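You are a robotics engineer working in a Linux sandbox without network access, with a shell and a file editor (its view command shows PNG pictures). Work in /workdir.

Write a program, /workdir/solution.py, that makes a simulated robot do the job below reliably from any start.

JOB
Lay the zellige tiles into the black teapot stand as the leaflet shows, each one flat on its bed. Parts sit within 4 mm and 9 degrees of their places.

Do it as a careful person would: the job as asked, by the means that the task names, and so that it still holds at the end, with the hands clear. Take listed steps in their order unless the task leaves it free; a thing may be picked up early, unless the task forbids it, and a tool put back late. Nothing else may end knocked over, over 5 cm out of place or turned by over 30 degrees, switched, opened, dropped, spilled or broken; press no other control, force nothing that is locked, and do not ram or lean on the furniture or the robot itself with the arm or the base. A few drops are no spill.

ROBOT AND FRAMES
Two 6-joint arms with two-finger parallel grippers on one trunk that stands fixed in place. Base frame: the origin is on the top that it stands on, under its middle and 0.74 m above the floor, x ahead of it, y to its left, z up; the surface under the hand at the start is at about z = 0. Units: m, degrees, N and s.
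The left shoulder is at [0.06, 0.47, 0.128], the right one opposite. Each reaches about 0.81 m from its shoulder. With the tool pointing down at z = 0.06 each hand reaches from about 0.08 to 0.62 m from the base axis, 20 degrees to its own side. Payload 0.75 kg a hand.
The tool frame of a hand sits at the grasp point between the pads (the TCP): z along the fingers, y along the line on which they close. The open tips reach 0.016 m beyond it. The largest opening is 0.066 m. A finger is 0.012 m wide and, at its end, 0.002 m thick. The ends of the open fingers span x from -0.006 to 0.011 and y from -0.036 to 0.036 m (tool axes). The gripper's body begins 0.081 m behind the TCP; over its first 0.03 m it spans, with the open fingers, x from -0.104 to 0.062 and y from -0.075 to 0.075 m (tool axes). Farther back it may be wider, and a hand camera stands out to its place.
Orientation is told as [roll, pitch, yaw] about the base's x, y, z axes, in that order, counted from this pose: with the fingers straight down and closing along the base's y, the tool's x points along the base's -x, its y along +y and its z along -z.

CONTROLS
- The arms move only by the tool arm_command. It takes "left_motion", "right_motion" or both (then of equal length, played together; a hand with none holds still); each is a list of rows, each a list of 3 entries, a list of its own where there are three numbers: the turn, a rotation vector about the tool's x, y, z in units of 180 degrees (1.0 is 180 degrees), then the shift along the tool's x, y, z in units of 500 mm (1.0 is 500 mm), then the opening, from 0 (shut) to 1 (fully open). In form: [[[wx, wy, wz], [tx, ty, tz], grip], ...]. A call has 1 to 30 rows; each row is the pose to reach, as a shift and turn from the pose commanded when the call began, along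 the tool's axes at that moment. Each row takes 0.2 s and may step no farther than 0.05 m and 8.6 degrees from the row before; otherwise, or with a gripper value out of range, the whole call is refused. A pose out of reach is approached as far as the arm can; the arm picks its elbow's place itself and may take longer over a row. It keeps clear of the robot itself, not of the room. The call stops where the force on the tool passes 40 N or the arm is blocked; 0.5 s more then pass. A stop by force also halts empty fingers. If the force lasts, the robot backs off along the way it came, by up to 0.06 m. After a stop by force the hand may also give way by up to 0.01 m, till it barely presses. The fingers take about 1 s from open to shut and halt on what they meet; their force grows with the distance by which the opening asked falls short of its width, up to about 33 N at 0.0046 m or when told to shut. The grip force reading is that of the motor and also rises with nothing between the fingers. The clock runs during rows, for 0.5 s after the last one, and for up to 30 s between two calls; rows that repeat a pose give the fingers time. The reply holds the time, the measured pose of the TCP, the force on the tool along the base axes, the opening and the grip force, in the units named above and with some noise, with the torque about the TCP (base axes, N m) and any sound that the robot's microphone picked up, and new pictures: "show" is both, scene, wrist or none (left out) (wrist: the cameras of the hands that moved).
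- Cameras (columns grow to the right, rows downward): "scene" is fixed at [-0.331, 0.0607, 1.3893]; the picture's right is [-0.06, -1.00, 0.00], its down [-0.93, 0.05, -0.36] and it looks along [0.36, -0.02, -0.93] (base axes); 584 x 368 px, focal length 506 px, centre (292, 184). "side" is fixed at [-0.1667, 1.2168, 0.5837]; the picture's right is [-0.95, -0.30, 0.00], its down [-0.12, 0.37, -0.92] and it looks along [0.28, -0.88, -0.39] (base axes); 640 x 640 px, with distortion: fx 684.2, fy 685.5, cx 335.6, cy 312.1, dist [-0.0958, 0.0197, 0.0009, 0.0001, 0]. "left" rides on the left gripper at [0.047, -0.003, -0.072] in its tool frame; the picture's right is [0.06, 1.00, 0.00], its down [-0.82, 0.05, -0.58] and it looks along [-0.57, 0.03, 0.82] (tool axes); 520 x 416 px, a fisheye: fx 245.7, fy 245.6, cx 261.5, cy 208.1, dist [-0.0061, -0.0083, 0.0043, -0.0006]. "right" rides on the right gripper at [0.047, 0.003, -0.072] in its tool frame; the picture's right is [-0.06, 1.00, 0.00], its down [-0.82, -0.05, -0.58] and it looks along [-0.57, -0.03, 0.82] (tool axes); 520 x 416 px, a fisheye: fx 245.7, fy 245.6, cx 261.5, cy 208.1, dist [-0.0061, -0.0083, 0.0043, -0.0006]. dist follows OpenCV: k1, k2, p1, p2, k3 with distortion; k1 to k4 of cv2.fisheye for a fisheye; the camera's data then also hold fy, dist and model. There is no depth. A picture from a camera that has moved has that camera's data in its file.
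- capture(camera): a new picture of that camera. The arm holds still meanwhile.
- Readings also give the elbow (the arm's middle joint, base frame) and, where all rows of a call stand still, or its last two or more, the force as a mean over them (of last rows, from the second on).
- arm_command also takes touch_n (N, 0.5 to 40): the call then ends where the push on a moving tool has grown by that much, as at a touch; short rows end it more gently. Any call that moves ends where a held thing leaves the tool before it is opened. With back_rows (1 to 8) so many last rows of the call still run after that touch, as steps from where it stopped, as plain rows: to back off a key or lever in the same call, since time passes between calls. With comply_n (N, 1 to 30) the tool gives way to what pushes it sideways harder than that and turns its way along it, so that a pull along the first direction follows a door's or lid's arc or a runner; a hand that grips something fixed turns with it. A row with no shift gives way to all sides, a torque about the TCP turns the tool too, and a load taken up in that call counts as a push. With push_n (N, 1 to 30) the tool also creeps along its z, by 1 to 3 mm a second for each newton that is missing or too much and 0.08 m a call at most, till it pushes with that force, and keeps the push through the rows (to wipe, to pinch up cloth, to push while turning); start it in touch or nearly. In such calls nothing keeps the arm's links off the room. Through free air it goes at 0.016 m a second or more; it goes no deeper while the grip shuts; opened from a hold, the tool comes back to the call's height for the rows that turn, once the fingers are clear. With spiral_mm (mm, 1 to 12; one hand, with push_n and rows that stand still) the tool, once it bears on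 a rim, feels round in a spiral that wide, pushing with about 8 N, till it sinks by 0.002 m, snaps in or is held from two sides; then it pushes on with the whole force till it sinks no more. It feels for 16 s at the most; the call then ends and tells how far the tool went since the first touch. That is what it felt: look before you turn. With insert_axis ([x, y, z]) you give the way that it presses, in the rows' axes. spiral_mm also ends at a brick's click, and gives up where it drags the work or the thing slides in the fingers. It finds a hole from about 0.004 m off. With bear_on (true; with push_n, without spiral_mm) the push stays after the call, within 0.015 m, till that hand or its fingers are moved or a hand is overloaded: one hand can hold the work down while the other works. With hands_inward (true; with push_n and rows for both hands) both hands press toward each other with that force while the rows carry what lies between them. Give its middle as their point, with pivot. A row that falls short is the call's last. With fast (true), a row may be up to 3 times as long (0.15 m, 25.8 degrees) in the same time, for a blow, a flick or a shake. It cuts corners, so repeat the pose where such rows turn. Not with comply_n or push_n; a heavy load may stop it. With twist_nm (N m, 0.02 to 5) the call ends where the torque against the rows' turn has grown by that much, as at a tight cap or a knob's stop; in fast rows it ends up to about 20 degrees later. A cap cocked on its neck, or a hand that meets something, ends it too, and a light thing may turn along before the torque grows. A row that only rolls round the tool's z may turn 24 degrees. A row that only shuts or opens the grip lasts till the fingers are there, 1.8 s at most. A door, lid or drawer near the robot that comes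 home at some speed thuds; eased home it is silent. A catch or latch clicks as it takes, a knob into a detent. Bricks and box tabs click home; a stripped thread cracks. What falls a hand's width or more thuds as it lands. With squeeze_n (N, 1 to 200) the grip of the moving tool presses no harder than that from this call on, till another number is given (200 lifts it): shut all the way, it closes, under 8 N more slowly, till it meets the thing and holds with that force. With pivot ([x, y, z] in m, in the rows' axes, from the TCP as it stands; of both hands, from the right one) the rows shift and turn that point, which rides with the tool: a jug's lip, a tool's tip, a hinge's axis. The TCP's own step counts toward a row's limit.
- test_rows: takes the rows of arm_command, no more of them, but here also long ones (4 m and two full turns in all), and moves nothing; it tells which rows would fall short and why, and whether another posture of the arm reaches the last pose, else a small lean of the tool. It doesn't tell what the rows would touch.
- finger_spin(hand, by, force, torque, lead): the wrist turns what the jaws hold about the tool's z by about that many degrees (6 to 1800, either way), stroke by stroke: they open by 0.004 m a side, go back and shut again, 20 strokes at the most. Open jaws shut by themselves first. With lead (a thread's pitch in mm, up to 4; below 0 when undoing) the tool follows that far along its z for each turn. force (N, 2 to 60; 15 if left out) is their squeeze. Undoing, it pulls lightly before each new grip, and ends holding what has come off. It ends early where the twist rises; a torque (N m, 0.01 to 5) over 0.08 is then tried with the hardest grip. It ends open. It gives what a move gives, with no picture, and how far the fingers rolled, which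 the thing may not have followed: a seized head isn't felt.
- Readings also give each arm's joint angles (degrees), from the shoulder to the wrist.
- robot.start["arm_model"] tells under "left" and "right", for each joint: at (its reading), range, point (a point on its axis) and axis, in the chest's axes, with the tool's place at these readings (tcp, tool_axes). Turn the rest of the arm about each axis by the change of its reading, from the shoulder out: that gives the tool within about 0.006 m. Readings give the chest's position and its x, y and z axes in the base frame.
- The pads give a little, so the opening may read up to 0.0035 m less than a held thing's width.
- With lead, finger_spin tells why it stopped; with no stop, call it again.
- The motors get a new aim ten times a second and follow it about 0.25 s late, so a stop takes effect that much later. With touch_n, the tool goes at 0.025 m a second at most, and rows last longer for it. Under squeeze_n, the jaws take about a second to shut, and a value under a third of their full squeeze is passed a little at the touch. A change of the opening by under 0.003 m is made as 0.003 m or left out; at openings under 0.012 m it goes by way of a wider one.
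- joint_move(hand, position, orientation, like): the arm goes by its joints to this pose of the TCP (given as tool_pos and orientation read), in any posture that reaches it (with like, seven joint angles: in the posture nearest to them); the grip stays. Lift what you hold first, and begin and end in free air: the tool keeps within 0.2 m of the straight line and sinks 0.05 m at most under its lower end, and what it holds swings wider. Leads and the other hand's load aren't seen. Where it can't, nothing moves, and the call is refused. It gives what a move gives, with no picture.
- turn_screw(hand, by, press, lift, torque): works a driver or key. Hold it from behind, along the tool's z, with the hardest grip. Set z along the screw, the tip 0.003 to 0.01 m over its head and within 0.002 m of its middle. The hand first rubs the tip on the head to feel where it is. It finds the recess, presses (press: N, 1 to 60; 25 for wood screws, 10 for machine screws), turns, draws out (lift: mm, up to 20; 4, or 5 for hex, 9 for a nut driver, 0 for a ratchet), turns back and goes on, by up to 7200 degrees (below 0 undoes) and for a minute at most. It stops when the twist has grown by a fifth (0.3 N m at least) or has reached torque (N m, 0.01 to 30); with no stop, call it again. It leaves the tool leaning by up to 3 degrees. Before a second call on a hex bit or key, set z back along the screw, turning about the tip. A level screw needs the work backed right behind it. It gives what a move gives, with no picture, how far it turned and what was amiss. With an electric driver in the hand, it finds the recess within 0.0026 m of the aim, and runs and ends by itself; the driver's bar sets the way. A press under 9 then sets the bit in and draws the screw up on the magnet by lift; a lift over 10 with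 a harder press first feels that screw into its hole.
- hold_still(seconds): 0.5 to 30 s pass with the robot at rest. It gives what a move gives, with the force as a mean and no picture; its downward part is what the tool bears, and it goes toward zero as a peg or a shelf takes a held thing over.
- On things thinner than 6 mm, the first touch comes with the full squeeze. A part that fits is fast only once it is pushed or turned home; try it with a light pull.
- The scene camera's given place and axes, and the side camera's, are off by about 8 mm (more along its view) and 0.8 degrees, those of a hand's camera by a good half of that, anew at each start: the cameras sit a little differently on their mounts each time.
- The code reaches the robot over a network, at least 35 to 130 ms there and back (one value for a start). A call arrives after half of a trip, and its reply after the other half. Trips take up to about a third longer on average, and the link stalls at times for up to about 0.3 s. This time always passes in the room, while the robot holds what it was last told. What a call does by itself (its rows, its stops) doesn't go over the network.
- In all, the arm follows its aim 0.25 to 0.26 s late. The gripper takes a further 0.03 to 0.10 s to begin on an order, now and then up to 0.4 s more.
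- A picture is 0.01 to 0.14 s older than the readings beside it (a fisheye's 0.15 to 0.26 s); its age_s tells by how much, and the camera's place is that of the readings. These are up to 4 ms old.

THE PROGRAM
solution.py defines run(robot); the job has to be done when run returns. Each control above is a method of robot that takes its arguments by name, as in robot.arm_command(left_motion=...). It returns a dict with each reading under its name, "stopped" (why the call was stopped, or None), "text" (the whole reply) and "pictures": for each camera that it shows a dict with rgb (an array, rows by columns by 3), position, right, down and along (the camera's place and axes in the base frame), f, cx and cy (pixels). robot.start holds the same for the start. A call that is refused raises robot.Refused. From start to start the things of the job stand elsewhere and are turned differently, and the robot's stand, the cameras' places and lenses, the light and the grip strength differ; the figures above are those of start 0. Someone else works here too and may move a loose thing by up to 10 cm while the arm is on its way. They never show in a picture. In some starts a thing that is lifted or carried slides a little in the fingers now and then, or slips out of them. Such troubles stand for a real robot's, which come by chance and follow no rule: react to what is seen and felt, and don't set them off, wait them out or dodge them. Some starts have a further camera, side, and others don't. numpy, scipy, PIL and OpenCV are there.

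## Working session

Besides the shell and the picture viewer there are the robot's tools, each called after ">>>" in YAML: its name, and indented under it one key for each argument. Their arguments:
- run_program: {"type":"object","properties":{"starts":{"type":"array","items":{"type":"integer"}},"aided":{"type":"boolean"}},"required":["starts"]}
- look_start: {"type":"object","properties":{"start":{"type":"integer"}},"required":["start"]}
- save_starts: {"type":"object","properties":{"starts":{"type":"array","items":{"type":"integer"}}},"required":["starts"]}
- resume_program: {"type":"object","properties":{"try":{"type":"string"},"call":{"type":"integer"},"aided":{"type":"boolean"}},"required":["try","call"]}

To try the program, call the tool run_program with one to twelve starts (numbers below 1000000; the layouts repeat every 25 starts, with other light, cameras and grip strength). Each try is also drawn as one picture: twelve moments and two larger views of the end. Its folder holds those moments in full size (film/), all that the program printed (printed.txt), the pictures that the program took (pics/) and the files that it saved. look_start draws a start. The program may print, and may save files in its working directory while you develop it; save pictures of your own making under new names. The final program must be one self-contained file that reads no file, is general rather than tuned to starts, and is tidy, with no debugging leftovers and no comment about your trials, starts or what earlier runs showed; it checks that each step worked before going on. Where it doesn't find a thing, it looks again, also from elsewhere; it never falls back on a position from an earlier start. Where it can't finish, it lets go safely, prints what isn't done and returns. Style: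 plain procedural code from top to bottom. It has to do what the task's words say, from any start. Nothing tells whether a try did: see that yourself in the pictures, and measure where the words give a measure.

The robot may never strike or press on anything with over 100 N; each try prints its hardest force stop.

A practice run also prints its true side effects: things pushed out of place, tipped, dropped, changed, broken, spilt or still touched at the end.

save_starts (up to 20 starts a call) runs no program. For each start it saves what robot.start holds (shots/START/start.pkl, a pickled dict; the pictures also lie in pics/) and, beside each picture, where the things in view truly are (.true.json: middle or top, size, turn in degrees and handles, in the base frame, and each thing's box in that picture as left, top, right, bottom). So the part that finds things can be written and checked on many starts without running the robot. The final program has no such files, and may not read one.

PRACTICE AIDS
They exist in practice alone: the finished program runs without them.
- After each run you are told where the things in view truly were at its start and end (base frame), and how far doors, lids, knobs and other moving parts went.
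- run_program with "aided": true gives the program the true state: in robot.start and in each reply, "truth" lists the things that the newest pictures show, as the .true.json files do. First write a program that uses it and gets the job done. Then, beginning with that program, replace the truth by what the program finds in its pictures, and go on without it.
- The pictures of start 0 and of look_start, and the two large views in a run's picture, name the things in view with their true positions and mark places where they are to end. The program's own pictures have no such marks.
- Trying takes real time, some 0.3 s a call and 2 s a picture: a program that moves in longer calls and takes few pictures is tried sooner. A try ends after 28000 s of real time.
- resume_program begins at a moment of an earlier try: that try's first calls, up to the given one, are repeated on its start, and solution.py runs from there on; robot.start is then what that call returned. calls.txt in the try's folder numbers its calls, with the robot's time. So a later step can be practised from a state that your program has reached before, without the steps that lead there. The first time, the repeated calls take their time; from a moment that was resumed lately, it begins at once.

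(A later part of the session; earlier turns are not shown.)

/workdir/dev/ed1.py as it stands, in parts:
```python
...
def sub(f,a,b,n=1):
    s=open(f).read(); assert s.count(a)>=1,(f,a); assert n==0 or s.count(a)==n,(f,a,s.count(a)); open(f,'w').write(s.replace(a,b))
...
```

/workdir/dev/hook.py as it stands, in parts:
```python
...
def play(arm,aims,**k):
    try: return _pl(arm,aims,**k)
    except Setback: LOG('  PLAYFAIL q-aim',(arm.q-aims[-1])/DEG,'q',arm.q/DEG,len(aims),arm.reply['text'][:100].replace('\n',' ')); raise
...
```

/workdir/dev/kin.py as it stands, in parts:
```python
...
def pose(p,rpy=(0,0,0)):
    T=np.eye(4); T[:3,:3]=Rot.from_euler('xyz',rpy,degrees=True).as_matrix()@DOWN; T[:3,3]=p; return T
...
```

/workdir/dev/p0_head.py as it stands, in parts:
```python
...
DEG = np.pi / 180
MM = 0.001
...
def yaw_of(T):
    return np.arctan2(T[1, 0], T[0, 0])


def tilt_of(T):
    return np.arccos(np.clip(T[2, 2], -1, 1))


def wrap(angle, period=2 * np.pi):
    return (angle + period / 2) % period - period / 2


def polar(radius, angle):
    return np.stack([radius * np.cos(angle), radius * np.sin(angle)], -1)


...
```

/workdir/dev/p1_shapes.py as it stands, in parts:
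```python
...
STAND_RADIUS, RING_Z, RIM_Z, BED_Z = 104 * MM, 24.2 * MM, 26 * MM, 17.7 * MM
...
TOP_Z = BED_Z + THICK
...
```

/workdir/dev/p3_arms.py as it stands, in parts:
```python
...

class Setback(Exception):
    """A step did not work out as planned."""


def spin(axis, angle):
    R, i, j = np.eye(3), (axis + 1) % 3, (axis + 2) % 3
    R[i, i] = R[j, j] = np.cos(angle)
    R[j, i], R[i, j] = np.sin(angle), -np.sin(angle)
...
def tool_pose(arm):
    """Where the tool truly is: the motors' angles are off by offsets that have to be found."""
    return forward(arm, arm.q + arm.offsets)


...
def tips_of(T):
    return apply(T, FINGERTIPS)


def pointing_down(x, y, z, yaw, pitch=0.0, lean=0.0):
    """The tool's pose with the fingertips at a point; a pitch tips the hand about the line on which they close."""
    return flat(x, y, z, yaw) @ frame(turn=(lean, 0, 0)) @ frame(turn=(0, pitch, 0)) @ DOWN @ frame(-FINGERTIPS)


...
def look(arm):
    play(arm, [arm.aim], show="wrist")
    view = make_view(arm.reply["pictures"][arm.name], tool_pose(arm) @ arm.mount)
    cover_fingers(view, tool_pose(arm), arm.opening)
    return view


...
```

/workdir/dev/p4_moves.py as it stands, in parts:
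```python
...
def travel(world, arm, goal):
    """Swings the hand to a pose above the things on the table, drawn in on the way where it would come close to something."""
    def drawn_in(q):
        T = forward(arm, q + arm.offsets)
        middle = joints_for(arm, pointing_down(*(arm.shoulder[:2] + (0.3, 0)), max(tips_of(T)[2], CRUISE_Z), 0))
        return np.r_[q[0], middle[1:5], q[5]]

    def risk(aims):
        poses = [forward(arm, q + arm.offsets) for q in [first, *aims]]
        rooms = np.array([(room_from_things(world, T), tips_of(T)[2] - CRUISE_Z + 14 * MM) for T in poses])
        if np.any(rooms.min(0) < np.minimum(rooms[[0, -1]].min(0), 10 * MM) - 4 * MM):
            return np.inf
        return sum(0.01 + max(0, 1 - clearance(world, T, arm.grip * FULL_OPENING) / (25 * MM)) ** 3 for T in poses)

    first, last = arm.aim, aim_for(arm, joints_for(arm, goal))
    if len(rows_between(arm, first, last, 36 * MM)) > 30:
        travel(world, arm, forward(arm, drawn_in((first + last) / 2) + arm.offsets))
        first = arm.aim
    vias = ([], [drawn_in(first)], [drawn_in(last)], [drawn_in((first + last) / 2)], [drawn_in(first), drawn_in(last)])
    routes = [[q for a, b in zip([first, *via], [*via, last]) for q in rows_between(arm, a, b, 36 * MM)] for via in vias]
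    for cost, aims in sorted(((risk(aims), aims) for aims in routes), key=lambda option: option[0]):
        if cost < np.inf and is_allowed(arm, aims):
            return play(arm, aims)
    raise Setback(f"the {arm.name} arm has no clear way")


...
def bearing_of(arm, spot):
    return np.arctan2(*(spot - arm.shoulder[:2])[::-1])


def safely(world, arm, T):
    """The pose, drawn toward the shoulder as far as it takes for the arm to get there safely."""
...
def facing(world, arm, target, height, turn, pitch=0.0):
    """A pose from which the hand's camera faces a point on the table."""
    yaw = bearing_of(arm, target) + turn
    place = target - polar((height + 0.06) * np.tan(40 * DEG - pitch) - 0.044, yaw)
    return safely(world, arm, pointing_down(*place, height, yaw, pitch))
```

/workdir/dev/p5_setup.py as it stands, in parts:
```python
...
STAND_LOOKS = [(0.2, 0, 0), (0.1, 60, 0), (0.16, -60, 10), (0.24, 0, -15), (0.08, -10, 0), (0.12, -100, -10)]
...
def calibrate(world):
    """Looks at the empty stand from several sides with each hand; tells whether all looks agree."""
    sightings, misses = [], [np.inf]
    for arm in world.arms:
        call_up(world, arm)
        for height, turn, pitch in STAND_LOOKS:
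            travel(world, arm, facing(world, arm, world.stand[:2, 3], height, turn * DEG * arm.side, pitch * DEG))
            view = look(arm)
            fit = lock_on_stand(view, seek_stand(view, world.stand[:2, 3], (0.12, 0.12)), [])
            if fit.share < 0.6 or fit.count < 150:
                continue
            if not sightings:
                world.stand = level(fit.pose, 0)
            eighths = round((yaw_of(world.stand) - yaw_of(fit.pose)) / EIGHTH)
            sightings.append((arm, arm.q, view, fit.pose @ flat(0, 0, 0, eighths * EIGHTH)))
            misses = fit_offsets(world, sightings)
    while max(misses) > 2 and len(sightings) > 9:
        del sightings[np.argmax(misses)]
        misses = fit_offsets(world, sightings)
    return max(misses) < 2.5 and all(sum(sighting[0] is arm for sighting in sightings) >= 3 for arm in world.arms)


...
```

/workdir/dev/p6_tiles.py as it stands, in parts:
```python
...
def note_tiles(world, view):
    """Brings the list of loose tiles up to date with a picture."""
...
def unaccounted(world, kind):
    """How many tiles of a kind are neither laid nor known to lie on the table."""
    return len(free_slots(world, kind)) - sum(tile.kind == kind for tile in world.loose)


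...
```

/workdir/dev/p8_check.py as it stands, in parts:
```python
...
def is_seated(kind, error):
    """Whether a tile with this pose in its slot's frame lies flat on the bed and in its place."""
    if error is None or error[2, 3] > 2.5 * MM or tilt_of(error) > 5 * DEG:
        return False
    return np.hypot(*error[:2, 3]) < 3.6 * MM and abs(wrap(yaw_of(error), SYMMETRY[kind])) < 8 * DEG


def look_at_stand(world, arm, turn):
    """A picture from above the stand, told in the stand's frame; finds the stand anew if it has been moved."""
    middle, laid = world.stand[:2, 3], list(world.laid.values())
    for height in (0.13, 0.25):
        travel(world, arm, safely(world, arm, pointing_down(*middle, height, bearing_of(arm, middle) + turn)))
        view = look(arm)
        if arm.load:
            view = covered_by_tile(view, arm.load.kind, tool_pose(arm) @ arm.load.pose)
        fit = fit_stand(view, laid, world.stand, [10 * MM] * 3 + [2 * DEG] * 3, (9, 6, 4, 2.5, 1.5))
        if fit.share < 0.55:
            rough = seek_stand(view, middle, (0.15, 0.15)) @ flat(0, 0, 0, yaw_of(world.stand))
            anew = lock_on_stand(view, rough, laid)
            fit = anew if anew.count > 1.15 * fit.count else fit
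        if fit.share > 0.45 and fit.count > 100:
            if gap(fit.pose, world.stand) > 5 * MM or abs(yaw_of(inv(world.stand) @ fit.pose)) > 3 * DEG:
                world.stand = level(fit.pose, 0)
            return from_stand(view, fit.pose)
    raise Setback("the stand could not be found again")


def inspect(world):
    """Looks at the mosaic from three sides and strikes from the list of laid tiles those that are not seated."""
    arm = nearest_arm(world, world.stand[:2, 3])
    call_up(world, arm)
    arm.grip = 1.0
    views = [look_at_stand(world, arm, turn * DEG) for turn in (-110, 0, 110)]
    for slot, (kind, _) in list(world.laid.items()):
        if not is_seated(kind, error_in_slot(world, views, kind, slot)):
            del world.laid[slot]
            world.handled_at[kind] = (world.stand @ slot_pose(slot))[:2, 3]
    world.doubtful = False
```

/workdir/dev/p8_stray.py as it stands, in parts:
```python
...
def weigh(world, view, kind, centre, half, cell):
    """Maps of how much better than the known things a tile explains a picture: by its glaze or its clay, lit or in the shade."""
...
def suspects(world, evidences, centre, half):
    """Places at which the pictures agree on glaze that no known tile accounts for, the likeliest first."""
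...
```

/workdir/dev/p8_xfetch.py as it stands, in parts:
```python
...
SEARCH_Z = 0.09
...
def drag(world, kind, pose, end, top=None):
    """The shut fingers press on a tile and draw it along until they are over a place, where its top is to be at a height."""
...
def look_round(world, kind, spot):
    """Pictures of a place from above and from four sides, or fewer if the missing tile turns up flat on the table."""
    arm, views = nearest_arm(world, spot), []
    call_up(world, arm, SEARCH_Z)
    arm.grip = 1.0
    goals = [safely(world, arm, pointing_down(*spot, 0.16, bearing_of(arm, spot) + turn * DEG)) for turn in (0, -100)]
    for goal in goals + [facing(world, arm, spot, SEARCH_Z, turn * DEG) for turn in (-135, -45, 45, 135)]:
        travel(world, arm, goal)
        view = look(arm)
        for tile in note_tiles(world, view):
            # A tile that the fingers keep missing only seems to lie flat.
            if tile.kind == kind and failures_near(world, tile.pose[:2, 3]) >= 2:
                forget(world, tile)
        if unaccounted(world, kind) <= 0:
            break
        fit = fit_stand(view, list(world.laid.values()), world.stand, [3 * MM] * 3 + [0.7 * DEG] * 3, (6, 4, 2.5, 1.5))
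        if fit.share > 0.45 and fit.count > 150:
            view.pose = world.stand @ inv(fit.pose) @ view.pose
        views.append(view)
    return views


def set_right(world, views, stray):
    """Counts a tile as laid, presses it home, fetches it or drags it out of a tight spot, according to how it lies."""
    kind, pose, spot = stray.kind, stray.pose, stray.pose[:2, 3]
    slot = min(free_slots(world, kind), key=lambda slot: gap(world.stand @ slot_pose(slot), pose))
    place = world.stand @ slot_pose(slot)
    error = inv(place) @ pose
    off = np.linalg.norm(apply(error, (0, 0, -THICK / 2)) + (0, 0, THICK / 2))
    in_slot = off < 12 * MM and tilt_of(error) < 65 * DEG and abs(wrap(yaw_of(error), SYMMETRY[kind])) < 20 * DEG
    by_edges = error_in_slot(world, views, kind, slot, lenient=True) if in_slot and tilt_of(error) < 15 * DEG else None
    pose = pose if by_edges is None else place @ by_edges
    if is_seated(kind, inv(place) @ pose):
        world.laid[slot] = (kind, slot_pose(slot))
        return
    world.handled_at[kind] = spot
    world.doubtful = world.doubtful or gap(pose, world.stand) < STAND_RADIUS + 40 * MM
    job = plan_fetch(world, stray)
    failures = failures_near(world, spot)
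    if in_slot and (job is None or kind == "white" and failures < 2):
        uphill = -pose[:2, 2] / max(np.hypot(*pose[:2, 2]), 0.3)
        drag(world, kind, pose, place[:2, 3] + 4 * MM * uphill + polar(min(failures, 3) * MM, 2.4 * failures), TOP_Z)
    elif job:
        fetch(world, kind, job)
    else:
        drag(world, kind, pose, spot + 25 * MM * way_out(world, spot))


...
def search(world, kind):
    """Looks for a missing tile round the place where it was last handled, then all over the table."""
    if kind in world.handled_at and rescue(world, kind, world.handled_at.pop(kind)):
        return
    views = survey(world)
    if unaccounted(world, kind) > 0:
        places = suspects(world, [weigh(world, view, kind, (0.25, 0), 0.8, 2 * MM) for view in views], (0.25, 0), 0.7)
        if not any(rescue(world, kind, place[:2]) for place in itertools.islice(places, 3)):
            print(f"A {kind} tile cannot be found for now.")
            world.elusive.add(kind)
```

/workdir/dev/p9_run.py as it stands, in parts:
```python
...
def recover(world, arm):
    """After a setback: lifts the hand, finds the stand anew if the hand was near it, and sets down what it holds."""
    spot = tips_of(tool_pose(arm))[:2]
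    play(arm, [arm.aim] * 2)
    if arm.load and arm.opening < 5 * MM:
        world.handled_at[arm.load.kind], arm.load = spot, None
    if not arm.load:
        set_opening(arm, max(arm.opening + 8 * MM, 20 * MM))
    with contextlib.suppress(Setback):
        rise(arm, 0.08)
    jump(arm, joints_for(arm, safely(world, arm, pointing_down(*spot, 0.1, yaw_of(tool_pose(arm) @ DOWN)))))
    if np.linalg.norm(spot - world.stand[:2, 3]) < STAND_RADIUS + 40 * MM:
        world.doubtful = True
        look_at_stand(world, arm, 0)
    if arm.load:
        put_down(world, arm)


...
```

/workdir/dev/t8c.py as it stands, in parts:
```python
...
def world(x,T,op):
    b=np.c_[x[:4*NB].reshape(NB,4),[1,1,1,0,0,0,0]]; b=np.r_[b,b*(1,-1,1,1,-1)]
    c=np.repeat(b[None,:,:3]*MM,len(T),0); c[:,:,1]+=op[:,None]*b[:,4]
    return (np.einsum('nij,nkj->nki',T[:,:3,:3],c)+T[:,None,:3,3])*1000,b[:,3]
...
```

```bash
cd /workdir/dev; cat p1_shapes.py p2_vision.py; cat hook.py; cat ev.sh
```

```text
# ---------------------------------------------------------------- the stand, the tiles and the fingers

STAND_RADIUS, RING_Z, RIM_Z, BED_Z = 104 * MM, 24.2 * MM, 26 * MM, 17.7 * MM
THICK, GLAZE = 16 * MM, 6 * MM
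TOP_Z = BED_Z + THICK
LEAFLET_WIDTH, LEAFLET_HEIGHT, LEAFLET_LEAN = 0.42, 0.297, 30 * DEG


def star_outline(tip):
    return polar(np.tile([tip, tip * 0.76537], 8), np.arange(16) * EIGHTH / 2)


def petal_outline(length, width):
    a, b = length / 2, width / 2
    return np.array([(a, 0), (a - b, b), (0.41421 * b - a, b), (-a, 0), (0.41421 * b - a, -b), (a - b, -b)])


def diamond_outline(length):
    return np.array([(1, 0), (0, 0.41421), (-1, 0), (0, -0.41421)]) * length / 2


RECESS = polar(np.tile([88.5, 61.05, 71.65, 61.05], 8) * MM, np.arange(32) * EIGHTH / 4)
OUTLINE = {"star": star_outline(29.85 * MM), "blue": petal_outline(44.45 * MM, 21.9 * MM),
           "green": petal_outline(44.45 * MM, 21.9 * MM), "white": diamond_outline(51.4 * MM)}
SYMMETRY = {"star": EIGHTH, "blue": 2 * np.pi, "green": 2 * np.pi, "white": np.pi}
# Slots by kind, in the order of laying and in the stand's frame: distance from the middle and direction.
SLOTS = {"star": [(0.0, 0.0)],
         "blue": [(47.3 * MM, (0.5 + k) * EIGHTH) for k in (0, 2, 4, 6)],
         "green": [(47.3 * MM, (0.5 + k) * EIGHTH) for k in (1, 3, 5, 7)],
         "white": [(58.5 * MM, k * EIGHTH) for k in range(8)]}
# Mixes of red, green, blue and glare in which a thing stands out from whatever may lie beside it.
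CONTRAST = {"star": (0.3, 0.7, -1.0, 1.5), "blue": (-0.7, -0.3, 1.0, 0.8), "green": (-0.8, 1.0, -0.2, 0.8),
            "white": (0.0, 0.4, 0.6, 0.0), "bed": (0.35, 0.35, 0.3, 0.0), "rim": (-0.8, -0.2, 0.0, 0.0)}
# The same for a glaze against the clay below it. Brightness will not do for white, since it also falls from a top to its shaded side.
SEAM_CONTRAST = {**CONTRAST, "white": (-0.85, 0.0, 1.0, 0.0)}


def slot_pose(slot, outward=0.0, bottom=BED_Z):
    return flat(*polar(slot[0] + outward, slot[1]), bottom + THICK, slot[1])


def outline_at(kind, pose):
    return apply(pose, at_height(OUTLINE[kind], 0))[:, :2]


def corners_of(kind):
    return np.concatenate([at_height(OUTLINE[kind], z) for z in (0, -THICK)])


# Corners of the finger on the tool's +y side, with y counted from half the opening.
FINGERTIPS = np.array([3.35, 0, 15.9]) * MM
TIP_FRONT, TIP_REAR = np.array([8.2, 0, 15.9]) * MM, np.array([-1.5, 0, 15.9]) * MM
TIP_OUTER, BACK_OUTER = np.array([8.2, 2.06, 15.9]) * MM, np.array([14.35, 14.93, -14.4]) * MM
ROOT_REAR, KNUCKLE = np.array([-23.35, 6.03, -44.4]) * MM, np.array([24.0, 0.0, -36.0]) * MM


def finger_points(opening):
    """Points along the edges of both fingers, in the tool's frame."""
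    mirror = np.array([-1, 1, 1]), np.array([2 * FINGERTIPS[0], 0, 0])
    edges = [(TIP_FRONT, KNUCKLE), (TIP_REAR, ROOT_REAR), (TIP_OUTER, BACK_OUTER), (TIP_OUTER * mirror[0] + mirror[1], BACK_OUTER * mirror[0] + mirror[1])]
    points = np.concatenate([a + np.linspace(0, 1, 8)[:, None] ** 2 * (b - a) for a, b in edges] + [[FINGERTIPS]]) + (0, opening / 2, 0)
    return np.concatenate([points, points * (1, -1, 1)])

# ---------------------------------------------------------------- cameras and outline fitting

def given_pose(picture):
    u, _, v = np.linalg.svd(np.array([picture["right"], picture["down"], picture["along"]], float).T)
    T = frame(picture["position"])
    T[:3, :3] = u @ v
    return T


def make_view(picture, pose):
    """A picture with its lens, the best known pose of its camera, and the pixels that show the table."""
    rgb = cv2.GaussianBlur(np.asarray(picture["rgb"], np.float32), (0, 0), 0.6)
    view = SimpleNamespace(rgb=rgb, pose=pose, fisheye=picture.get("model") == "fisheye", dist=picture.get("dist"),
                           focal=np.array([picture["f"], picture.get("fy", picture["f"])]),
                           centre=np.array([picture["cx"], picture["cy"]]), clear=np.zeros(rgb.shape[:2], np.uint8))
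    view.channels = [*np.moveaxis(rgb, -1, 0), np.maximum(rgb.min(-1) - 175, 0)]
    view.clear[2:-2, 2:-2] = 1
    if view.fisheye:
        rows, cols = np.indices(view.clear.shape)
        view.clear[np.hypot(cols - view.centre[0], rows - view.centre[1]) > 1.05 * view.focal[0]] = 0
    return view


def project(view, points):
    c = (np.asarray(points, float) - view.pose[:3, 3]) @ view.pose[:3, :3]
    r = np.hypot(c[..., 0], c[..., 1]) + 1e-12
    if view.fisheye:
        angle = np.arctan2(r, c[..., 2])
        scale = angle * np.polyval(np.r_[view.dist[::-1], 1], angle ** 2) / r
    else:
        scale = 1 / np.maximum(c[..., 2], 1e-6)
    return view.centre + view.focal * c[..., :2] * scale[..., None]


def is_clear(view, pixels):
    at = np.clip(np.round(pixels), 0, np.array(view.clear.shape[::-1]) - 1).astype(int)
    return view.clear[at[..., 1], at[..., 0]] > 0


def cover(view, corners, margin):
    """Marks the pixels that a polygon in space takes up as not clear."""
    border = np.concatenate([np.linspace(a, b, 12) for a, b in zip(corners, np.roll(corners, -1, 0))])
    pixels = np.round(project(view, border)).astype(np.int32)
    cv2.fillPoly(view.clear, [pixels], 0)
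    cv2.polylines(view.clear, [pixels], True, 0, 2 * margin + 1)


def cover_fingers(view, tool, opening):
    far = np.array([0, 0.2, 0])
    for corners in ([TIP_FRONT, TIP_OUTER, 1.6 * BACK_OUTER - 0.6 * TIP_OUTER, ROOT_REAR, TIP_REAR],
                    [KNUCKLE, KNUCKLE + far, ROOT_REAR + far, ROOT_REAR],
                    [ROOT_REAR, ROOT_REAR + far, (-0.1, 0.2, -0.1), (-0.03, 0.003, -0.1)]):
        for side in (1, -1):
            cover(view, apply(tool, (np.array(corners) + (0, opening / 2, 0)) * (1, side, 1)), 2)


def covered_by_tile(view, kind, pose):
    """A copy of the view without the pixels of a tile."""
    view = SimpleNamespace(**{**vars(view), "clear": view.clear.copy()})
    top, bottom = (apply(pose, at_height(OUTLINE[kind], z)) for z in (0, -THICK))
    cover(view, top, 3)
    for i in range(len(top)):
        cover(view, np.array([top[i - 1], top[i], bottom[i], bottom[i - 1]]), 3)
    return view


def along_outline(outline, step, margin):
    """Points on the sides of a counter-clockwise outline, with the outward normals."""
    points, normals = [], []
    for a, b in zip(outline, np.roll(outline, -1, 0)):
        length = np.linalg.norm(b - a)
        way = (b - a) / length
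        s = np.linspace(margin, length - margin, max(2, round((length - 2 * margin) / step) + 1))
        points.append(a + s[:, None] * way)
        normals.append(np.tile([way[1], -way[0], 0.0], (len(s), 1)))
    return np.concatenate(points), np.concatenate(normals)


def edge_set(points, normals, mix, weight=1.0):
    """One row for each edge point: place, direction of the edge, way out of the thing, weight, colour mix."""
    return np.c_[points, np.cross((0, 0, 1), normals), normals, np.tile([weight, *mix], (len(points), 1))]


def moved_edges(T, edges):
    return np.c_[apply(T, edges[:, :3]), edges[:, 3:6] @ T[:3, :3].T, edges[:, 6:9] @ T[:3, :3].T, edges[:, 9:]]


def find_edges(view, edges, reach):
    """Seeks each edge across its line in the picture; gives the pixel, the normal there and a weight."""
    pixels = project(view, edges[:, :3])
    way = project(view, edges[:, :3] + 1e-4 * edges[:, 3:6]) - pixels
    way /= np.linalg.norm(way, axis=1, keepdims=True)
    normal = np.c_[way[:, 1], -way[:, 0]]
    normal *= np.sign(np.sum((project(view, edges[:, :3] + 1e-4 * edges[:, 6:9]) - pixels) * normal, 1))[:, None]
    steps = np.arange(-np.ceil(2 * reach) - 3, np.ceil(2 * reach) + 4) / 2
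    spots = pixels[:, None, None] + normal[:, None, None] * steps[:, None] + way[:, None, None] * np.array([-1, 0, 1])[:, None, None]
    profile = sum(share[:, None] * map_coordinates(channel, (spots[..., 1], spots[..., 0]), order=1).mean(1)
                  for share, channel in zip(edges[:, 10:].T, view.channels))
    fall, steps = profile[:, :-4] - profile[:, 4:], steps[2:-2]
    best = 1 + np.argmax(fall[:, 1:-1] * (1 - 0.4 * (steps[1:-1] / reach) ** 2), 1)
    rows = np.arange(len(best))
    for _ in range(2):
        best = np.clip(best + np.argmax([fall[rows, best + k] for k in (-1, 0, 1)], 0) - 1, 1, len(steps) - 2)
    a, b, c = (fall[rows, best + k] for k in (-1, 0, 1))
    offset = steps[best] + 0.25 * np.clip((a - c) / np.minimum(a - 2 * b + c, -1e-9), -1, 1)
    found = pixels + normal * offset[:, None]
    usable = is_clear(view, pixels)
    strength = np.clip((b - 4) / 10, 0, 1) * (b >= a) * (b >= c) * is_clear(view, found)
    return found, normal, strength * usable, usable


def edge_misses(view, pose, points, found, normal):
    """By how many pixels the points miss their edges, and how that changes with the pose."""
    pixels = project(view, apply(pose, points))
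    slope = np.stack([np.sum((project(view, apply(pose, points + 1e-5 * e)) - pixels) * normal, 1) / 1e-5 for e in np.eye(3)], 1)
    return np.c_[np.sum((found - pixels) * normal, 1), slope, np.cross(points, slope)]


def fit_pose(views, edges_at, pose, spread, reaches, prior=None):
    """Moves a rigid thing until its edges lie on those in the pictures.

    edges_at(pose, eye) gives the edges to be seen from a point, both in the thing's frame; spread is how far the pose may
    be off the prior along and about its own axes. Also tells which share of the edges in view match, and how many points.
    """
    prior, pull = pose if prior is None else prior, 1 / np.square(spread)
    for reach in reaches:
        matches, weights, strengths = [], [], []
        for view in views:
            edges = edges_at(pose, apply(inv(pose), view.pose[:3, 3]))
            if len(edges) >= 6:
                found, normal, strength, usable = find_edges(view, moved_edges(pose, edges), reach)
                matches.append((view, edges[:, :3], found, normal))
                weights, strengths = np.r_[weights, edges[:, 9] * usable], np.r_[strengths, strength]
        if not np.any(weights):
            return SimpleNamespace(pose=pose, share=0, count=0)
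        for scale in np.geomspace(max(reach / 2, 0.5), max(reach / 6, 0.3), 4):
            table = np.concatenate([edge_misses(view, pose, *match) for view, *match in matches])
            miss, J = table[:, 0], table[:, 1:]
            weight = weights * strengths / (1 + (miss / scale) ** 2) ** 2 / (2 * scale) ** 2
            gradient = J.T @ (weight * miss) + pull * twist_of(inv(pose) @ prior)
            step = np.linalg.solve(J.T @ (J * weight[:, None]) + np.diag(pull), gradient)
            pose = pose @ frame(step[:3], step[3:])
    matched = (strengths > 0.2) / (1 + (miss / 0.75) ** 4)
    return SimpleNamespace(pose=pose, share=np.average(matched, weights=weights), count=matched.sum())


def best_fit(fits):
    return max(fits, key=lambda fit: fit.count)


def band_width(points, normals, eye, height):
    """How many pixels wide an upright face looks in a hand's camera; below zero where it is turned away."""
    return 246 * height * np.sum((eye - points) * normals, 1) / np.sum((eye - points) ** 2, 1)


def tile_edges(kind, eye):
    """The border of a tile's glaze as seen from the eye. A tile's frame sits in the middle of its top."""
    points, normals = along_outline(OUTLINE[kind], 1.2 * MM, 1.5 * MM)
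    top, seam = at_height(points, 0), at_height(points, -GLAZE)
    band = band_width(top, normals, eye, GLAZE)
    return np.concatenate([edge_set(top[band < 0.3], normals[band < 0.3], CONTRAST[kind]),
                           edge_set(seam[band > 2], normals[band > 2], SEAM_CONTRAST[kind], 0.3)])


def height_map(laid):
    """Heights over the stand, in its frame, at 0.5 mm a cell."""
    heights = np.zeros((480, 480), np.float32)
    shapes = [(polar(STAND_RADIUS, np.arange(90) * 4 * DEG), RIM_Z), (RECESS, BED_Z)]
    shapes += [(outline_at(kind, pose), pose[2, 3]) for kind, pose in laid]
    for outline, z in shapes:
        cv2.fillPoly(heights, [np.round((outline * 2000 + 240) * 8).astype(np.int32)], float(z), shift=3)
    return heights


def height_at(heights, points):
    cell = np.clip(np.round(points[..., :2] * 2000 + 240), 0, 479).astype(int)
    return heights[cell[..., 1], cell[..., 0]]


def in_sight(heights, points, eye):
    rise = np.arange(1.5, 19, 0.75)[:, None] * MM
    path = points + (eye - points) * (rise / (eye[2] - points[:, 2]))[..., None]
    return np.all(height_at(heights, path) < path[..., 2], 0)


def ring_edges(eye):
    ring = at_height(polar(1.0, np.arange(240) * 1.5 * DEG), 0)
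    ring = ring[ring @ eye < STAND_RADIUS]
    return edge_set(ring * STAND_RADIUS + (0, 0, RING_Z), ring, CONTRAST["rim"])


def stand_edges(laid, heights, eye):
    """The edges of the stand and of the tiles in it as seen from the eye, in the stand's frame."""
    outer = ring_edges(eye)
    points, normals = along_outline(RECESS, 1.5 * MM, 2 * MM)
    top, foot = at_height(points, RIM_Z), at_height(points, BED_Z)
    wall = band_width(top, -normals, eye, RIM_Z - BED_Z)
    beside = np.where(wall[:, None] > 0, foot, top) - 2 * MM * normals
    behind = beside + (beside - eye) * ((beside[:, 2] - BED_Z) / (eye[2] - beside[:, 2]))[:, None]
    bare = (height_at(heights, behind - 3 * MM * normals) < BED_Z + MM) & in_sight(heights, behind, eye)
    lit = (wall > 2.5) & in_sight(heights, top - 0.5 * MM * normals - (0, 0, 2 * MM), eye)
    sets = [outer[in_sight(heights, outer[:, :3] + (0, 0, RIM_Z - RING_Z), eye)],
            edge_set(top[bare & (wall < 0)], normals[bare & (wall < 0)], CONTRAST["bed"]),
            edge_set(foot[bare & (wall > 0)], normals[bare & (wall > 0)], CONTRAST["bed"], 0.3),
            edge_set(top[lit], -normals[lit], CONTRAST["bed"])]
    for kind, pose in laid:
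        edges = moved_edges(pose, tile_edges(kind, apply(inv(pose), eye)))
        edges[:, 9] *= 0.3
        sets.append(edges[in_sight(heights, edges[:, :3] + 0.7 * MM * edges[:, 6:9], eye)])
    return np.concatenate(sets)


def finger_edges(opening):
    sets = []
    for a, b, span, count, out in ((TIP_OUTER, BACK_OUTER, (0.03, 0.75), 24, (1, 0.3, 0.5)),
                                   (TIP_FRONT, TIP_REAR, (0.15, 0.85), 8, (0, -1, 0)),
                                   (TIP_REAR, ROOT_REAR, (0.03, 0.9), 30, (0, -1, 0))):
        points = a + np.linspace(*span, count)[:, None] * (b - a) + (0, opening / 2, 0)
        for side in (1, -1):
            rest = np.r_[(b - a) / np.linalg.norm(b - a) * (1, side, 1), np.multiply(out, (1, side, 1)), 1, CONTRAST["rim"]]
            sets.append(np.c_[points * (1, side, 1), np.tile(rest, (count, 1))])
    return np.concatenate(sets)


def find_mount(picture, nominal, opening):
    """Where the hand's camera truly sits, from the outline of the open fingers, and how well that matched."""
    view = make_view(picture, np.eye(4))
    edges = finger_edges(opening)
    shifts = np.array(list(itertools.product(np.arange(-15, 16), np.arange(-10, 11), np.arange(-14, 15, 2)))) * MM
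    view.pose = nominal
    red = cv2.GaussianBlur(np.log(view.rgb[..., 0] + 8), (0, 0), 1.2)
    inner, outer = (project(view, (edges[::2, :3] + d * edges[::2, 6:9])[None] + shifts[:, None]) for d in (-0.7 * MM, 0.7 * MM))
    inner, outer = (map_coordinates(red, (p[..., 1], p[..., 0]), order=1) for p in (inner, outer))
    start = frame(shifts[np.argmax(np.clip(outer - inner, -0.8, 0.8).mean(1))])
    tool = fit_pose([view], lambda *_: edges, start, [5 * MM] * 3 + [0.35 * DEG] * 3, (4, 3, 2, 1.5), np.eye(4))
    return inv(tool.pose) @ nominal, tool.share


def top_view(view, centre, half, cell, z):
    """The picture as a map of a level plane: colours, which cells are seen, and the cells' places."""
    x, y = (c + np.arange(-h, h + cell / 2, cell) for c, h in zip(centre, half))
    places = np.stack(np.meshgrid(x, y), -1)
    pixels = project(view, at_height(places, z)).astype(np.float32)
    return cv2.remap(view.rgb, pixels[..., 0], pixels[..., 1], cv2.INTER_LINEAR), is_clear(view, pixels), places


def seek_stand(view, centre, half):
    """The stand's rough place within a window, as a grey ring with wood round it."""
    cell = 2 * MM
    rgb, seen, places = top_view(view, centre, np.add(half, 0.13), cell, RIM_Z)
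    warmth = (rgb[..., 0] - rgb[..., 2]) / (rgb[..., 0] + rgb[..., 2] + 10)
    is_wood = np.clip((warmth / np.percentile(warmth[seen], 75) - 0.68) * 5, -1, 1) * seen
    radius = np.linalg.norm(np.stack(np.meshgrid(*[np.arange(-62, 63) * cell] * 2), -1), axis=-1)
    ring = 1.0 * ((radius > STAND_RADIUS) & (radius < 0.124)) - ((radius < STAND_RADIUS) & (radius > 0.08))
    score = cv2.filter2D(is_wood.astype(np.float32), -1, ring / np.abs(ring).sum(), borderType=cv2.BORDER_CONSTANT)
    return frame((*places[np.unravel_index(np.argmax(score), score.shape)], 0))


def fit_stand(view, laid, pose, spread, reaches):
    heights = height_map(laid)
    return fit_pose([view], lambda _, eye: stand_edges(laid, heights, eye), pose, spread, reaches)


def lock_on_stand(view, rough, laid):
    """The stand's pose from a rough place, at whichever turn matches best."""
    spread = [15 * MM] * 3 + [4 * DEG] * 3
    ring = fit_pose([view], lambda _, eye: ring_edges(eye), rough, spread, (20, 14, 9, 6)).pose
    fit = best_fit(fit_stand(view, laid, ring @ flat(0, 0, 0, yaw), spread, (9, 6, 4, 2.5, 1.5)) for yaw in np.arange(-4, 5) * 5 * DEG)
    turns = np.arange(8 if len(laid) > 1 else 1) * EIGHTH
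    return best_fit(fit_stand(view, laid, fit.pose @ flat(0, 0, 0, turn), spread, (9, 6, 4, 2.5, 1.5)) for turn in turns)


def leaflet_points(across, up):
    """Points on the leaflet, which leans back, counted from the middle of its lower edge."""
    across, up = np.broadcast_arrays(across, up)
    return np.stack([up * np.sin(LEAFLET_LEAN), across, up * np.cos(LEAFLET_LEAN)], -1)


def seek_leaflet(view):
    """The leaflet's pose, as the one with white paper inside its border and wood outside."""
    warmth = (view.rgb[..., 0] - view.rgb[..., 2]) / (view.rgb[..., 0] + view.rgb[..., 2] + 10)
    table, seen, _ = top_view(view, (0.3, 0), (0.25, 0.45), 5 * MM, 0)
    wood = np.median(table[seen], 0)
    is_paper = np.clip(3 - 5 * warmth * (wood[0] + wood[2] + 10) / (wood[0] - wood[2]), 0, 1) * (view.rgb[..., 2] > 1.1 * wood[2])
    half, across, up = LEAFLET_WIDTH / 2, np.linspace(-0.48, 0.48, 30) * LEAFLET_WIDTH, np.linspace(0.03, 0.9, 15) * LEAFLET_HEIGHT
    inner, outer = (np.concatenate([leaflet_points(across, d), leaflet_points(half - d, up), leaflet_points(d - half, up)])
                    for d in (6 * MM, -10 * MM))
    best = (-np.inf, None)
    shifts = at_height(list(itertools.product(np.arange(0.42, 0.66, 0.005), np.arange(-0.3, 0.3, 0.005))), 0)
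    for yaw in np.arange(-24, 25, 2) * DEG:
        pixels = (project(view, apply(flat(0, 0, 0, yaw), points) + shifts[:, None]) for points in (inner, outer))
        inside, outside = (map_coordinates(is_paper, (p[..., 1], p[..., 0]), order=0, cval=np.nan) for p in pixels)
        score = np.nansum(inside - outside, 1)
        if score.max() > best[0]:
            best = (score.max(), flat(*shifts[np.argmax(score)], yaw))
    return best[1]

# ======== dev hooks
import pickle,time,traceback,io,builtins
np.set_printoptions(precision=1,suppress=True,linewidth=200)
G=SimpleNamespace(log=[],pics=[],world=None,n=0,calls=0,truth=None,sb=[])
def LOG(*a): G.log.append(' '.join(str(x) for x in a))
def print(*a): LOG('PRINT call',G.calls,*a); G.sb.append(' '.join(map(str,a)))
def tw(T): return twist_of(T)*[1000,1000,1000,1/DEG,1/DEG,1/DEG]
def _wrap(name,post=None,pre=None):
    f=globals()[name]
    def g(*a,**k):
        if pre: pre(*a,**k)
        o=f(*a,**k)
        if post: post(o,*a,**k)
        return o
    globals()[name]=g
def _look(v,arm):
    p=dict(arm.reply['pictures'][arm.name]); p['rgb']=cv2.imencode('.png',np.asarray(p['rgb'],np.uint8))[1]
    w=G.world; v.idx=len(G.pics); v.pose0=v.pose; G.truth=arm.reply.get('truth')
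    G.pics.append(dict(pic=p,tool=tool_pose(arm),mount=arm.mount,opening=arm.opening,arm=arm.name,truth=arm.reply.get('truth'),time=arm.reply['time'],fits=[],call=G.calls,
        laid=dict(w.laid) if w else {},stand=w.stand if w else None,leaflet=w.leaflet if w else None,load=(arm.load.kind,arm.load.pose) if arm.load else None))
    LOG(f'  pic {v.idx} call {G.calls} t={arm.reply["time"]:.0f} {arm.name} tips',tips_of(tool_pose(arm))*1000,'open',round(arm.opening*1000,1))
_wrap('look',_look)
class Spy:
    def __init__(s,r): s.r=r; s.start=r.start; s.Refused=r.Refused
    def __getattr__(s,n):
        def f(**k):
            o=getattr(s.r,n)(**k); G.calls+=1
            if o.get('stopped'): LOG('  STOP call',G.calls,o['stopped'],'|',{k:v for k,v in o.items() if 'tool_pos' in k or 'grip_w' in k})
            for key,v in o.items():
                if any(x in key for x in ('sound','heard','microphone','short','reach')) and (n!='test_rows' or 'short' in key): LOG('  NOTE call',G.calls,key,str(v)[:140])
            return o
        return f
_wrap('fit_offsets',lambda o,w,s:LOG('   offsets miss',np.array(o)) if len(s)>9 else None)
def _su(o,w): G.world=w; LOG('setup',[a.offsets/DEG for a in w.arms],tw(w.stand),tw(w.leaflet))
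_wrap('set_up',_su)
_fp=fit_pose
def fit_pose(views,edges_at,pose,*a,**k):
    o=_fp(views,edges_at,pose,*a,**k); G.last=o
    for view in views:
        if G.world is not None and hasattr(view,'idx'):
            e=moved_edges(view.pose0@inv(view.pose)@o.pose,edges_at(o.pose,apply(inv(o.pose),view.pose[:3,3])))[:,:3].astype(np.float32)
            F=G.pics[view.idx]['fits']; F.append(((o.pose,o.share,o.count),e))
    return o
_wrap('survey',lambda o,w,*a:LOG('survey',{k:sum(t.kind==k for t in w.loose) for k in OUTLINE}))
_wrap('plan',lambda j,w,k:LOG('PLAN',k,None if j is None else f'{j.arm.name} cost {j.cost:.1f} {j.tile.pose[:3,3]*1000} yaw {yaw_of(j.tile.pose)/DEG:.0f} w {j.width*1000:.0f} pitch {180-tilt_of(j.upright)/DEG:.0f} lean {np.linalg.norm(turn_of(inv(j.upright)@j.in_tile))/DEG:.0f} direct {j.direct} room {room_from_robot(j.tile.pose@j.in_tile,min(j.width+.015,.066))*1000:.0f}'))
_wrap('take',lambda o,w,j:LOG(' take',o,tw(j.arm.load.pose@j.upright) if o else '',round(j.arm.opening*1000,1)))
def _h0(v,arm): G.h=arm.load.pose
def _h1(o,v,arm):
    f=[x for x in G.pics[v.idx]['fits'] if np.allclose(x[0][0],tool_pose(arm)@arm.load.pose)][0]; n=len(G.pics[v.idx]['fits']); G.pics[v.idx]['fits']=[f]
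    LOG('   held d',tw(frame(-FINGERTIPS)@arm.load.pose@inv(G.h)@frame(FINGERTIPS)),f'{f[0][1]:.2f} n{n}','tile',(tool_pose(arm)@arm.load.pose)[:3,3]*1000)
_wrap('see_held',_h1,_h0)
_wrap('see_stand',lambda o,w,v,e,s:LOG('   stand d',tw(inv(e)@o),round(G.last.share,2),round(G.last.count)))
_wrap('look_at_stand',lambda o,w,*a:LOG('   look_at_stand',tw(w.stand),round(G.last.share,2),round(G.last.count)))
_wrap('best_stopover',lambda o,*a:LOG(' stopover',None if o is None else (tips_of(o)*1000,round(slant_of(o)/DEG),round(tilt_of(o@a[1].load.pose)/DEG))))
_wrap('recover',None,lambda w,a:LOG('RECOVER',a.name,'opening',a.opening))
_wrap('drag',None,lambda w,k,p,e,t=None:LOG('PRESS','home' if t else 'out',(e-p[:2,3])*1000))
_wrap('inspect',lambda o,w:LOG('INSPECTED',len(w.laid),truth_errors(G.truth) if G.truth else ''))
_st=settle
def settle(arm,goal,across,up,*a):
    c=G.calls; o=_st(arm,goal,across,up,*a); LOG('    settle z',round(tips_of(goal)[2]*1000,1),is_near(tool_pose(arm),goal,1.7*across,1.7*up),G.calls-c,o*[1000,1000,1000,1/DEG,1/DEG,1/DEG],'F',arm.reply[arm.name+'_force']); return o
def truth_errors(tr,only=None):
    st=[t for t in tr if 'stand' in t['name']]
    if not st: return
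    S=flat(*st[0]['centre'][:2],0,yaw_of(G.world.stand)+wrap(st[0]['yaw']*DEG-yaw_of(G.world.stand),EIGHTH)); out=[]
    for t in tr:
        if 'tile' not in t['name']: continue
        P=inv(S)@flat(*t['centre'],t['yaw']*DEG)
        if np.hypot(*P[:2,3])>0.12: continue
        k={'star':'star','peta':'blue','diam':'white'}[t['name'][:4]]
        sl=min(SLOTS[k]+(SLOTS['green'] if k=='blue' else []),key=lambda s:gap(slot_pose(s),P)); E=inv(slot_pose(sl))@P
        if only is None or only==sl: out.append(f"{t['name'][0]}({E[0,3]*1000:.1f},{E[1,3]*1000:.1f},{wrap(yaw_of(E),SYMMETRY[k])/DEG:.0f}d,z{t['centre'][2]*1000:.0f},t{t['tilt']})")
    return ' '.join(out)
_wrap('error_in_slot',lambda o,w,vs,kind,slot,*a,**k:LOG(' SEATED',len(vs),is_seated(kind,o),kind,round(slot[1]/DEG),tw(inv(slot_pose(slot))@G.last.pose),f'{G.last.share:.2f} {G.last.count:.0f}',truth_errors(G.truth,slot) if G.truth else ''))
_wrap('search',None,lambda w,k:LOG('SEARCH',k,w.handled_at.get(k)))
_wrap('rescue',lambda o,*a:LOG(' rescue ->',o),lambda w,k,s,*a:LOG(' rescue',k,np.array(s)*1000))
def near_truth(c):
    T=[t for g in G.pics[-6:] for t in (g['truth'] or []) if 'tile' in t['name']]
    if not T: return ''
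    st=[t for g in G.pics[-6:] for t in g['truth'] if 'stand' in t['name']]
    off=np.r_[np.array(st[-1]['centre'][:2])-G.world.stand[:2,3],0] if st else 0
    t=min(T[::-1],key=lambda t:np.linalg.norm(t['centre']-off-c)); return f"truth {t['name'][:4]} err {(c+off-t['centre'])*1000} tilt {t['tilt']}"
def _fs(o,w,ev,kind,place):
    c=apply(o.pose,(0,0,-THICK/2)); LOG('   stray',kind,c*1000,f'r {gap(frame(c),G.world.stand)*1000:.0f} tilt {tilt_of(o.pose)/DEG:.0f} score {o.score*1e6:.0f} share {o.share:.2f}',near_truth(c) if o.share>.3 else '')
    w=G.world; G.pics[-1].setdefault('strays',[]).append(dict(kind=kind,pose=o.pose,share=o.share,n=len(ev),place=place,loose=[(t.kind,t.pose) for t in w.loose]))
_wrap('fit_stray',_fs)
_wrap('plan_fetch',lambda j,w,s:(LOG('FETCH',None if j is None else f'{j.arm.name} cost {j.cost:.1f} w {j.width*1000:.0f} open {j.opening*1000:.0f} tool {slant_of(j.goal)/DEG:.0f} slant {slant_of(j.in_tile)/DEG:.0f} at {tips_of(j.in_tile)*1000}'),G.pics[-1].update(fetch=(s.kind,s.pose))))
_wrap('put_down',None,lambda w,a:LOG(' put_down opening',round(a.opening*1000,1)))
_pl=play
def play(arm,aims,**k):
    try: return _pl(arm,aims,**k)
    except Setback: LOG('  PLAYFAIL q-aim',(arm.q-aims[-1])/DEG,'q',arm.q/DEG,len(aims),arm.reply['text'][:100].replace('\n',' ')); raise
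_run=run
def run(robot):
    t0=time.process_time()
    try: _run(Spy(robot))
    except BaseException: LOG(traceback.format_exc()); builtins.print(traceback.format_exc()[-400:])
    finally:
        open('log.txt','w').write('\n'.join(G.log)+'\n'); pickle.dump(G.pics,open('pics.pkl','wb'))
        builtins.print('laid',len(G.world.laid) if G.world else None,'cpu',round(time.process_time()-t0),'setbacks',len(G.sb))
python ev.py "$@" | sed 's/Setback: the //; s/white tile//; s/  */ /g; s/| p[0-9]* r[0-9]* t[0-9]* [0-9/.]* ([^)]*) | /| /g' | awk '{l=$0; k=l; gsub(/[-0-9.]+/,"",k); if(k==p1||k==p2){n++; if(n>4) next} else n=0; p2=p1; p1=k; print substr(l,1,520)}'
```

```bash
cd /workdir/dev; rm -rf /tmp/dev_bak5; mkdir /tmp/dev_bak5; cp p[0-9]_*.py hook.py /tmp/dev_bak5/; cat > e.py <<'EOF'
from ed1 import *
sub('p3_arms.py','''class Setback(Exception):
    """A step did not work out as planned."""
''','''class Setback(Exception):
    """A step did not work out as planned."""


class NoWay(Setback):
    """A hand has not set out, for it has no clear way."""
''')
sub('p4_moves.py','''    raise Setback(f"the {arm.name} arm has no clear way")
''','''    raise NoWay(f"the {arm.name} arm has no clear way")


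def views_from(world, arm, goals):
    """Takes a picture, with the fingers open, from each of the poses that the hand has a clear way to."""
    for goal in goals:
        if not arm.load:
            arm.grip = 1.0
        with contextlib.suppress(NoWay):
            travel(world, arm, goal)
            yield look(arm)
''')
sub('p5_setup.py','''        for height, turn, pitch in STAND_LOOKS:
            travel(world, arm, facing(world, arm, world.stand[:2, 3], height, turn * DEG * arm.side, pitch * DEG))
            view = look(arm)
''','''        goals = (facing(world, arm, world.stand[:2, 3], z, turn * DEG * arm.side, pitch * DEG) for z, turn, pitch in STAND_LOOKS)
        for view in views_from(world, arm, goals):
''')
sub('p6_tiles.py','''                    arm.grip = 1.0
                    travel(world, arm, goal)
                    views.append(look(arm))
                    note_tiles(world, views[-1])
''','''                    for view in views_from(world, arm, [goal]):
                        note_tiles(world, view)
                        views.append(view)
''')
sub('p8_check.py','''    for height in (0.13, 0.25):
        travel(world, arm, safely(world, arm, pointing_down(*middle, height, bearing_of(arm, middle) + turn)))
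        view = look(arm)
''','''    goals = [safely(world, arm, pointing_down(*middle, z, bearing_of(arm, middle) + turn)) for z in (0.13, 0.25)]
    for view in views_from(world, arm, goals):
''')
sub('p8_check.py','''    arm.grip = 1.0
    views = [look_at''','''    views = [look_at''')
sub('p8_check.py','< 3.6 * MM and','< 3.3 * MM and')
sub('p8_xfetch.py','''    arm.grip = 1.0
    goals = [safely(world, arm, pointing_down(*spot, 0.16, bearing_of(arm, spot) + turn * DEG)) for turn in (0, -100)]
    for goal in goals + [facing(world, arm, spot, SEARCH_Z, turn * DEG) for turn in (-135, -45, 45, 135)]:
        travel(world, arm, goal)
        view = look(arm)
''','''    goals = [safely(world, arm, pointing_down(*spot, 0.16, bearing_of(arm, spot) + turn * DEG)) for turn in (0, -100)]
    goals += [facing(world, arm, spot, SEARCH_Z, turn * DEG) for turn in (-135, -45, 45, 135)]
    for view in views_from(world, arm, goals):
''')
sub('p8_xfetch.py','''    if unaccounted(world, kind) <= 0:
        return True
    on_stand''','''    if unaccounted(world, kind) <= 0 or not views:
        return unaccounted(world, kind) <= 0
    on_stand''')
sub('p8_xfetch.py','''    if unaccounted(world, kind) > 0:
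        places = suspects(world, [weigh(world, view, kind, (0.25, 0), 0.8, 2 * MM) for view in views], (0.25, 0), 0.7)
''','''    if unaccounted(world, kind) > 0 and views:
        places = suspects(world, [weigh(world, view, kind, (0.25, 0), 0.8, 2 * MM) for view in views], (0.25, 0), 0.7)
''')
sub('p8_xfetch.py','tilt_of(error) < 65 * DEG and abs(wrap(yaw_of(error)','tilt_of(error) < 100 * DEG and abs(wrap(yaw_of(error)')
sub('p8_xfetch.py','''        uphill = -pose[:2, 2] / max(np.hypot(*pose[:2, 2]), 0.3)
        drag(world, kind, pose, place[:2, 3] + 4 * MM * uphill + polar(min(failures, 3) * MM, 2.4 * failures), TOP_Z)
''','''        # A tile that leans is drawn past its place, uphill, so that it rolls back on to its foot.
        uphill = -pose[:2, 2] / max(np.hypot(*pose[:2, 2]), 0.3) * np.interp(tilt_of(pose) / DEG, (45, 90), (4 * MM, 12 * MM))
        drag(world, kind, pose, place[:2, 3] + uphill + polar(min(failures, 3) * MM, 2.4 * failures), TOP_Z)
''')
sub('p9_run.py','''    spot = tips_of(tool_pose(arm))[:2]
    play(arm, [arm.aim] * 2)
''','''    spot, has_touched = tips_of(tool_pose(arm))[:2], arm.load or tips_of(tool_pose(arm))[2] < SEARCH_Z - 10 * MM
    play(arm, [arm.aim] * 2)
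''')
sub('p9_run.py','''    if np.linalg.norm(spot - world.stand[:2, 3]) < STAND_RADIUS + 40 * MM:
''','''    if has_touched and np.linalg.norm(spot - world.stand[:2, 3]) < STAND_RADIUS + 40 * MM:
''')
EOF
python e.py; grep -n "is_seated\|look_at_stand" p*.py; cat shift.py; cat ev.py | head -60
```

```text
p8_check.py:32:def is_seated(kind, error):
p8_check.py:39:def look_at_stand(world, arm, turn):
p8_check.py:62:    views = [look_at_stand(world, arm, turn * DEG) for turn in (-110, 0, 110)]
p8_check.py:64:        if not is_seated(kind, error_in_slot(world, views, kind, slot)):
p8_work.py:143:    if not is_seated(load.kind, error_in_slot(world, [from_stand(view, stand)], load.kind, slot)):
p8_xfetch.py:148:    if is_seated(kind, inv(place) @ pose):
p8_xfetch.py:171:    seated = [slot for slot in free_slots(world, kind) if is_seated(kind, error_in_slot(world, on_stand, kind, slot))]
p9_run.py:21:        look_at_stand(world, arm, 0)

# ======== dev: injected shifts
G.rng=None; G.off=None; G.last_dropped=-1; G.drops=0
_lay=lay
def lay(world,arm):
    if G.rng is None: G.rng=np.random.default_rng(int(abs(world.robot.start['left_tool_pos'][0]*1e4+world.robot.start['right_tool_pos'][1]*1e5)))
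    rng,load=G.rng,arm.load; G.off=None
    if G.last_dropped<len(world.laid) and rng.random()<{'star':.5,'blue':.25,'green':.25,'white':.4}[load.kind] and G.drops<6:
        G.drops+=1; G.last_dropped=len(world.laid)
        _,slot,turn=best_slot(world,arm,load.kind,inv(load.pose),load.width)
        a=rng.random()*6.28 if load.kind=='star' else np.pi+rng.uniform(-1,1)*(1.2 if load.kind=='blue' else .6)
        d=polar(rng.uniform(4.2,5.5)*MM,a); LOG('INJECT',load.kind,d*1000)
        G.off=inv(flat(0,0,0,turn))@inv(flat(*d,0,0))@flat(0,0,0,turn)
    try: return _lay(world,arm)
    finally: G.off=None
_sh=see_held
def see_held(view,arm):
    _sh(view,arm)
    if G.off is not None: arm.load.pose=arm.load.pose@G.off
PATIENCE=600
import glob,re,sys
for d in sorted(sum((glob.glob('/workdir/runs/'+p) for p in sys.argv[1:]),[])):
    print('==',d[14:]); best=None; pic=0; line=''
    def flush():
        global best,line
        if best: line+=' | '+best[1]; best=None
    for l in open(d+'/log.txt').read().split('\n'):
        m=re.match(r'  pic (\d+)',l)
        if m: flush(); pic=int(m.group(1))
        m=re.match(r'   stray \w+ \[(.*?)\] r (\d+) tilt (\d+) score (-?\d+) share (\S+) ?(.*)',l)
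        if m:
            v=max(int(m.group(4)),0)*float(m.group(5)); t=re.search(r'err \[(.*?)\] tilt (\d+)',m.group(6))
            s=f'p{pic} r{m.group(2)} t{m.group(3)} {m.group(4)}/{m.group(5)}'+(f' (T{t.group(2)} e{max(abs(float(x)) for x in t.group(1).split()):.0f})' if t else '')
            if best is None or v>best[0]: best=(v,s)
            continue
        if l.startswith('INJECT'): flush(); print(line); line=l.replace('INJECT ','INJ ')
        elif l.startswith('FETCH'): flush(); line+=' F['+re.sub(r'(left|right) cost |open \d+ | at .*','',l[6:])+']'
        elif l.startswith('PRESS'): flush(); line+=' '+re.sub(r' +',' ',l)
        elif l.startswith(' put_down') and 'F[' in line[-50:]: line+=' o'+l.split()[-1]
        elif l.startswith('PRINT') and 'injected' not in l: flush(); line+='\n    !c'+re.sub(r'stopped in row.*left the tool.*','SLIP',l[11:])[:75]
        elif 'Traceback' in l: line+=' TRACEBACK'
    flush(); print(line)
```

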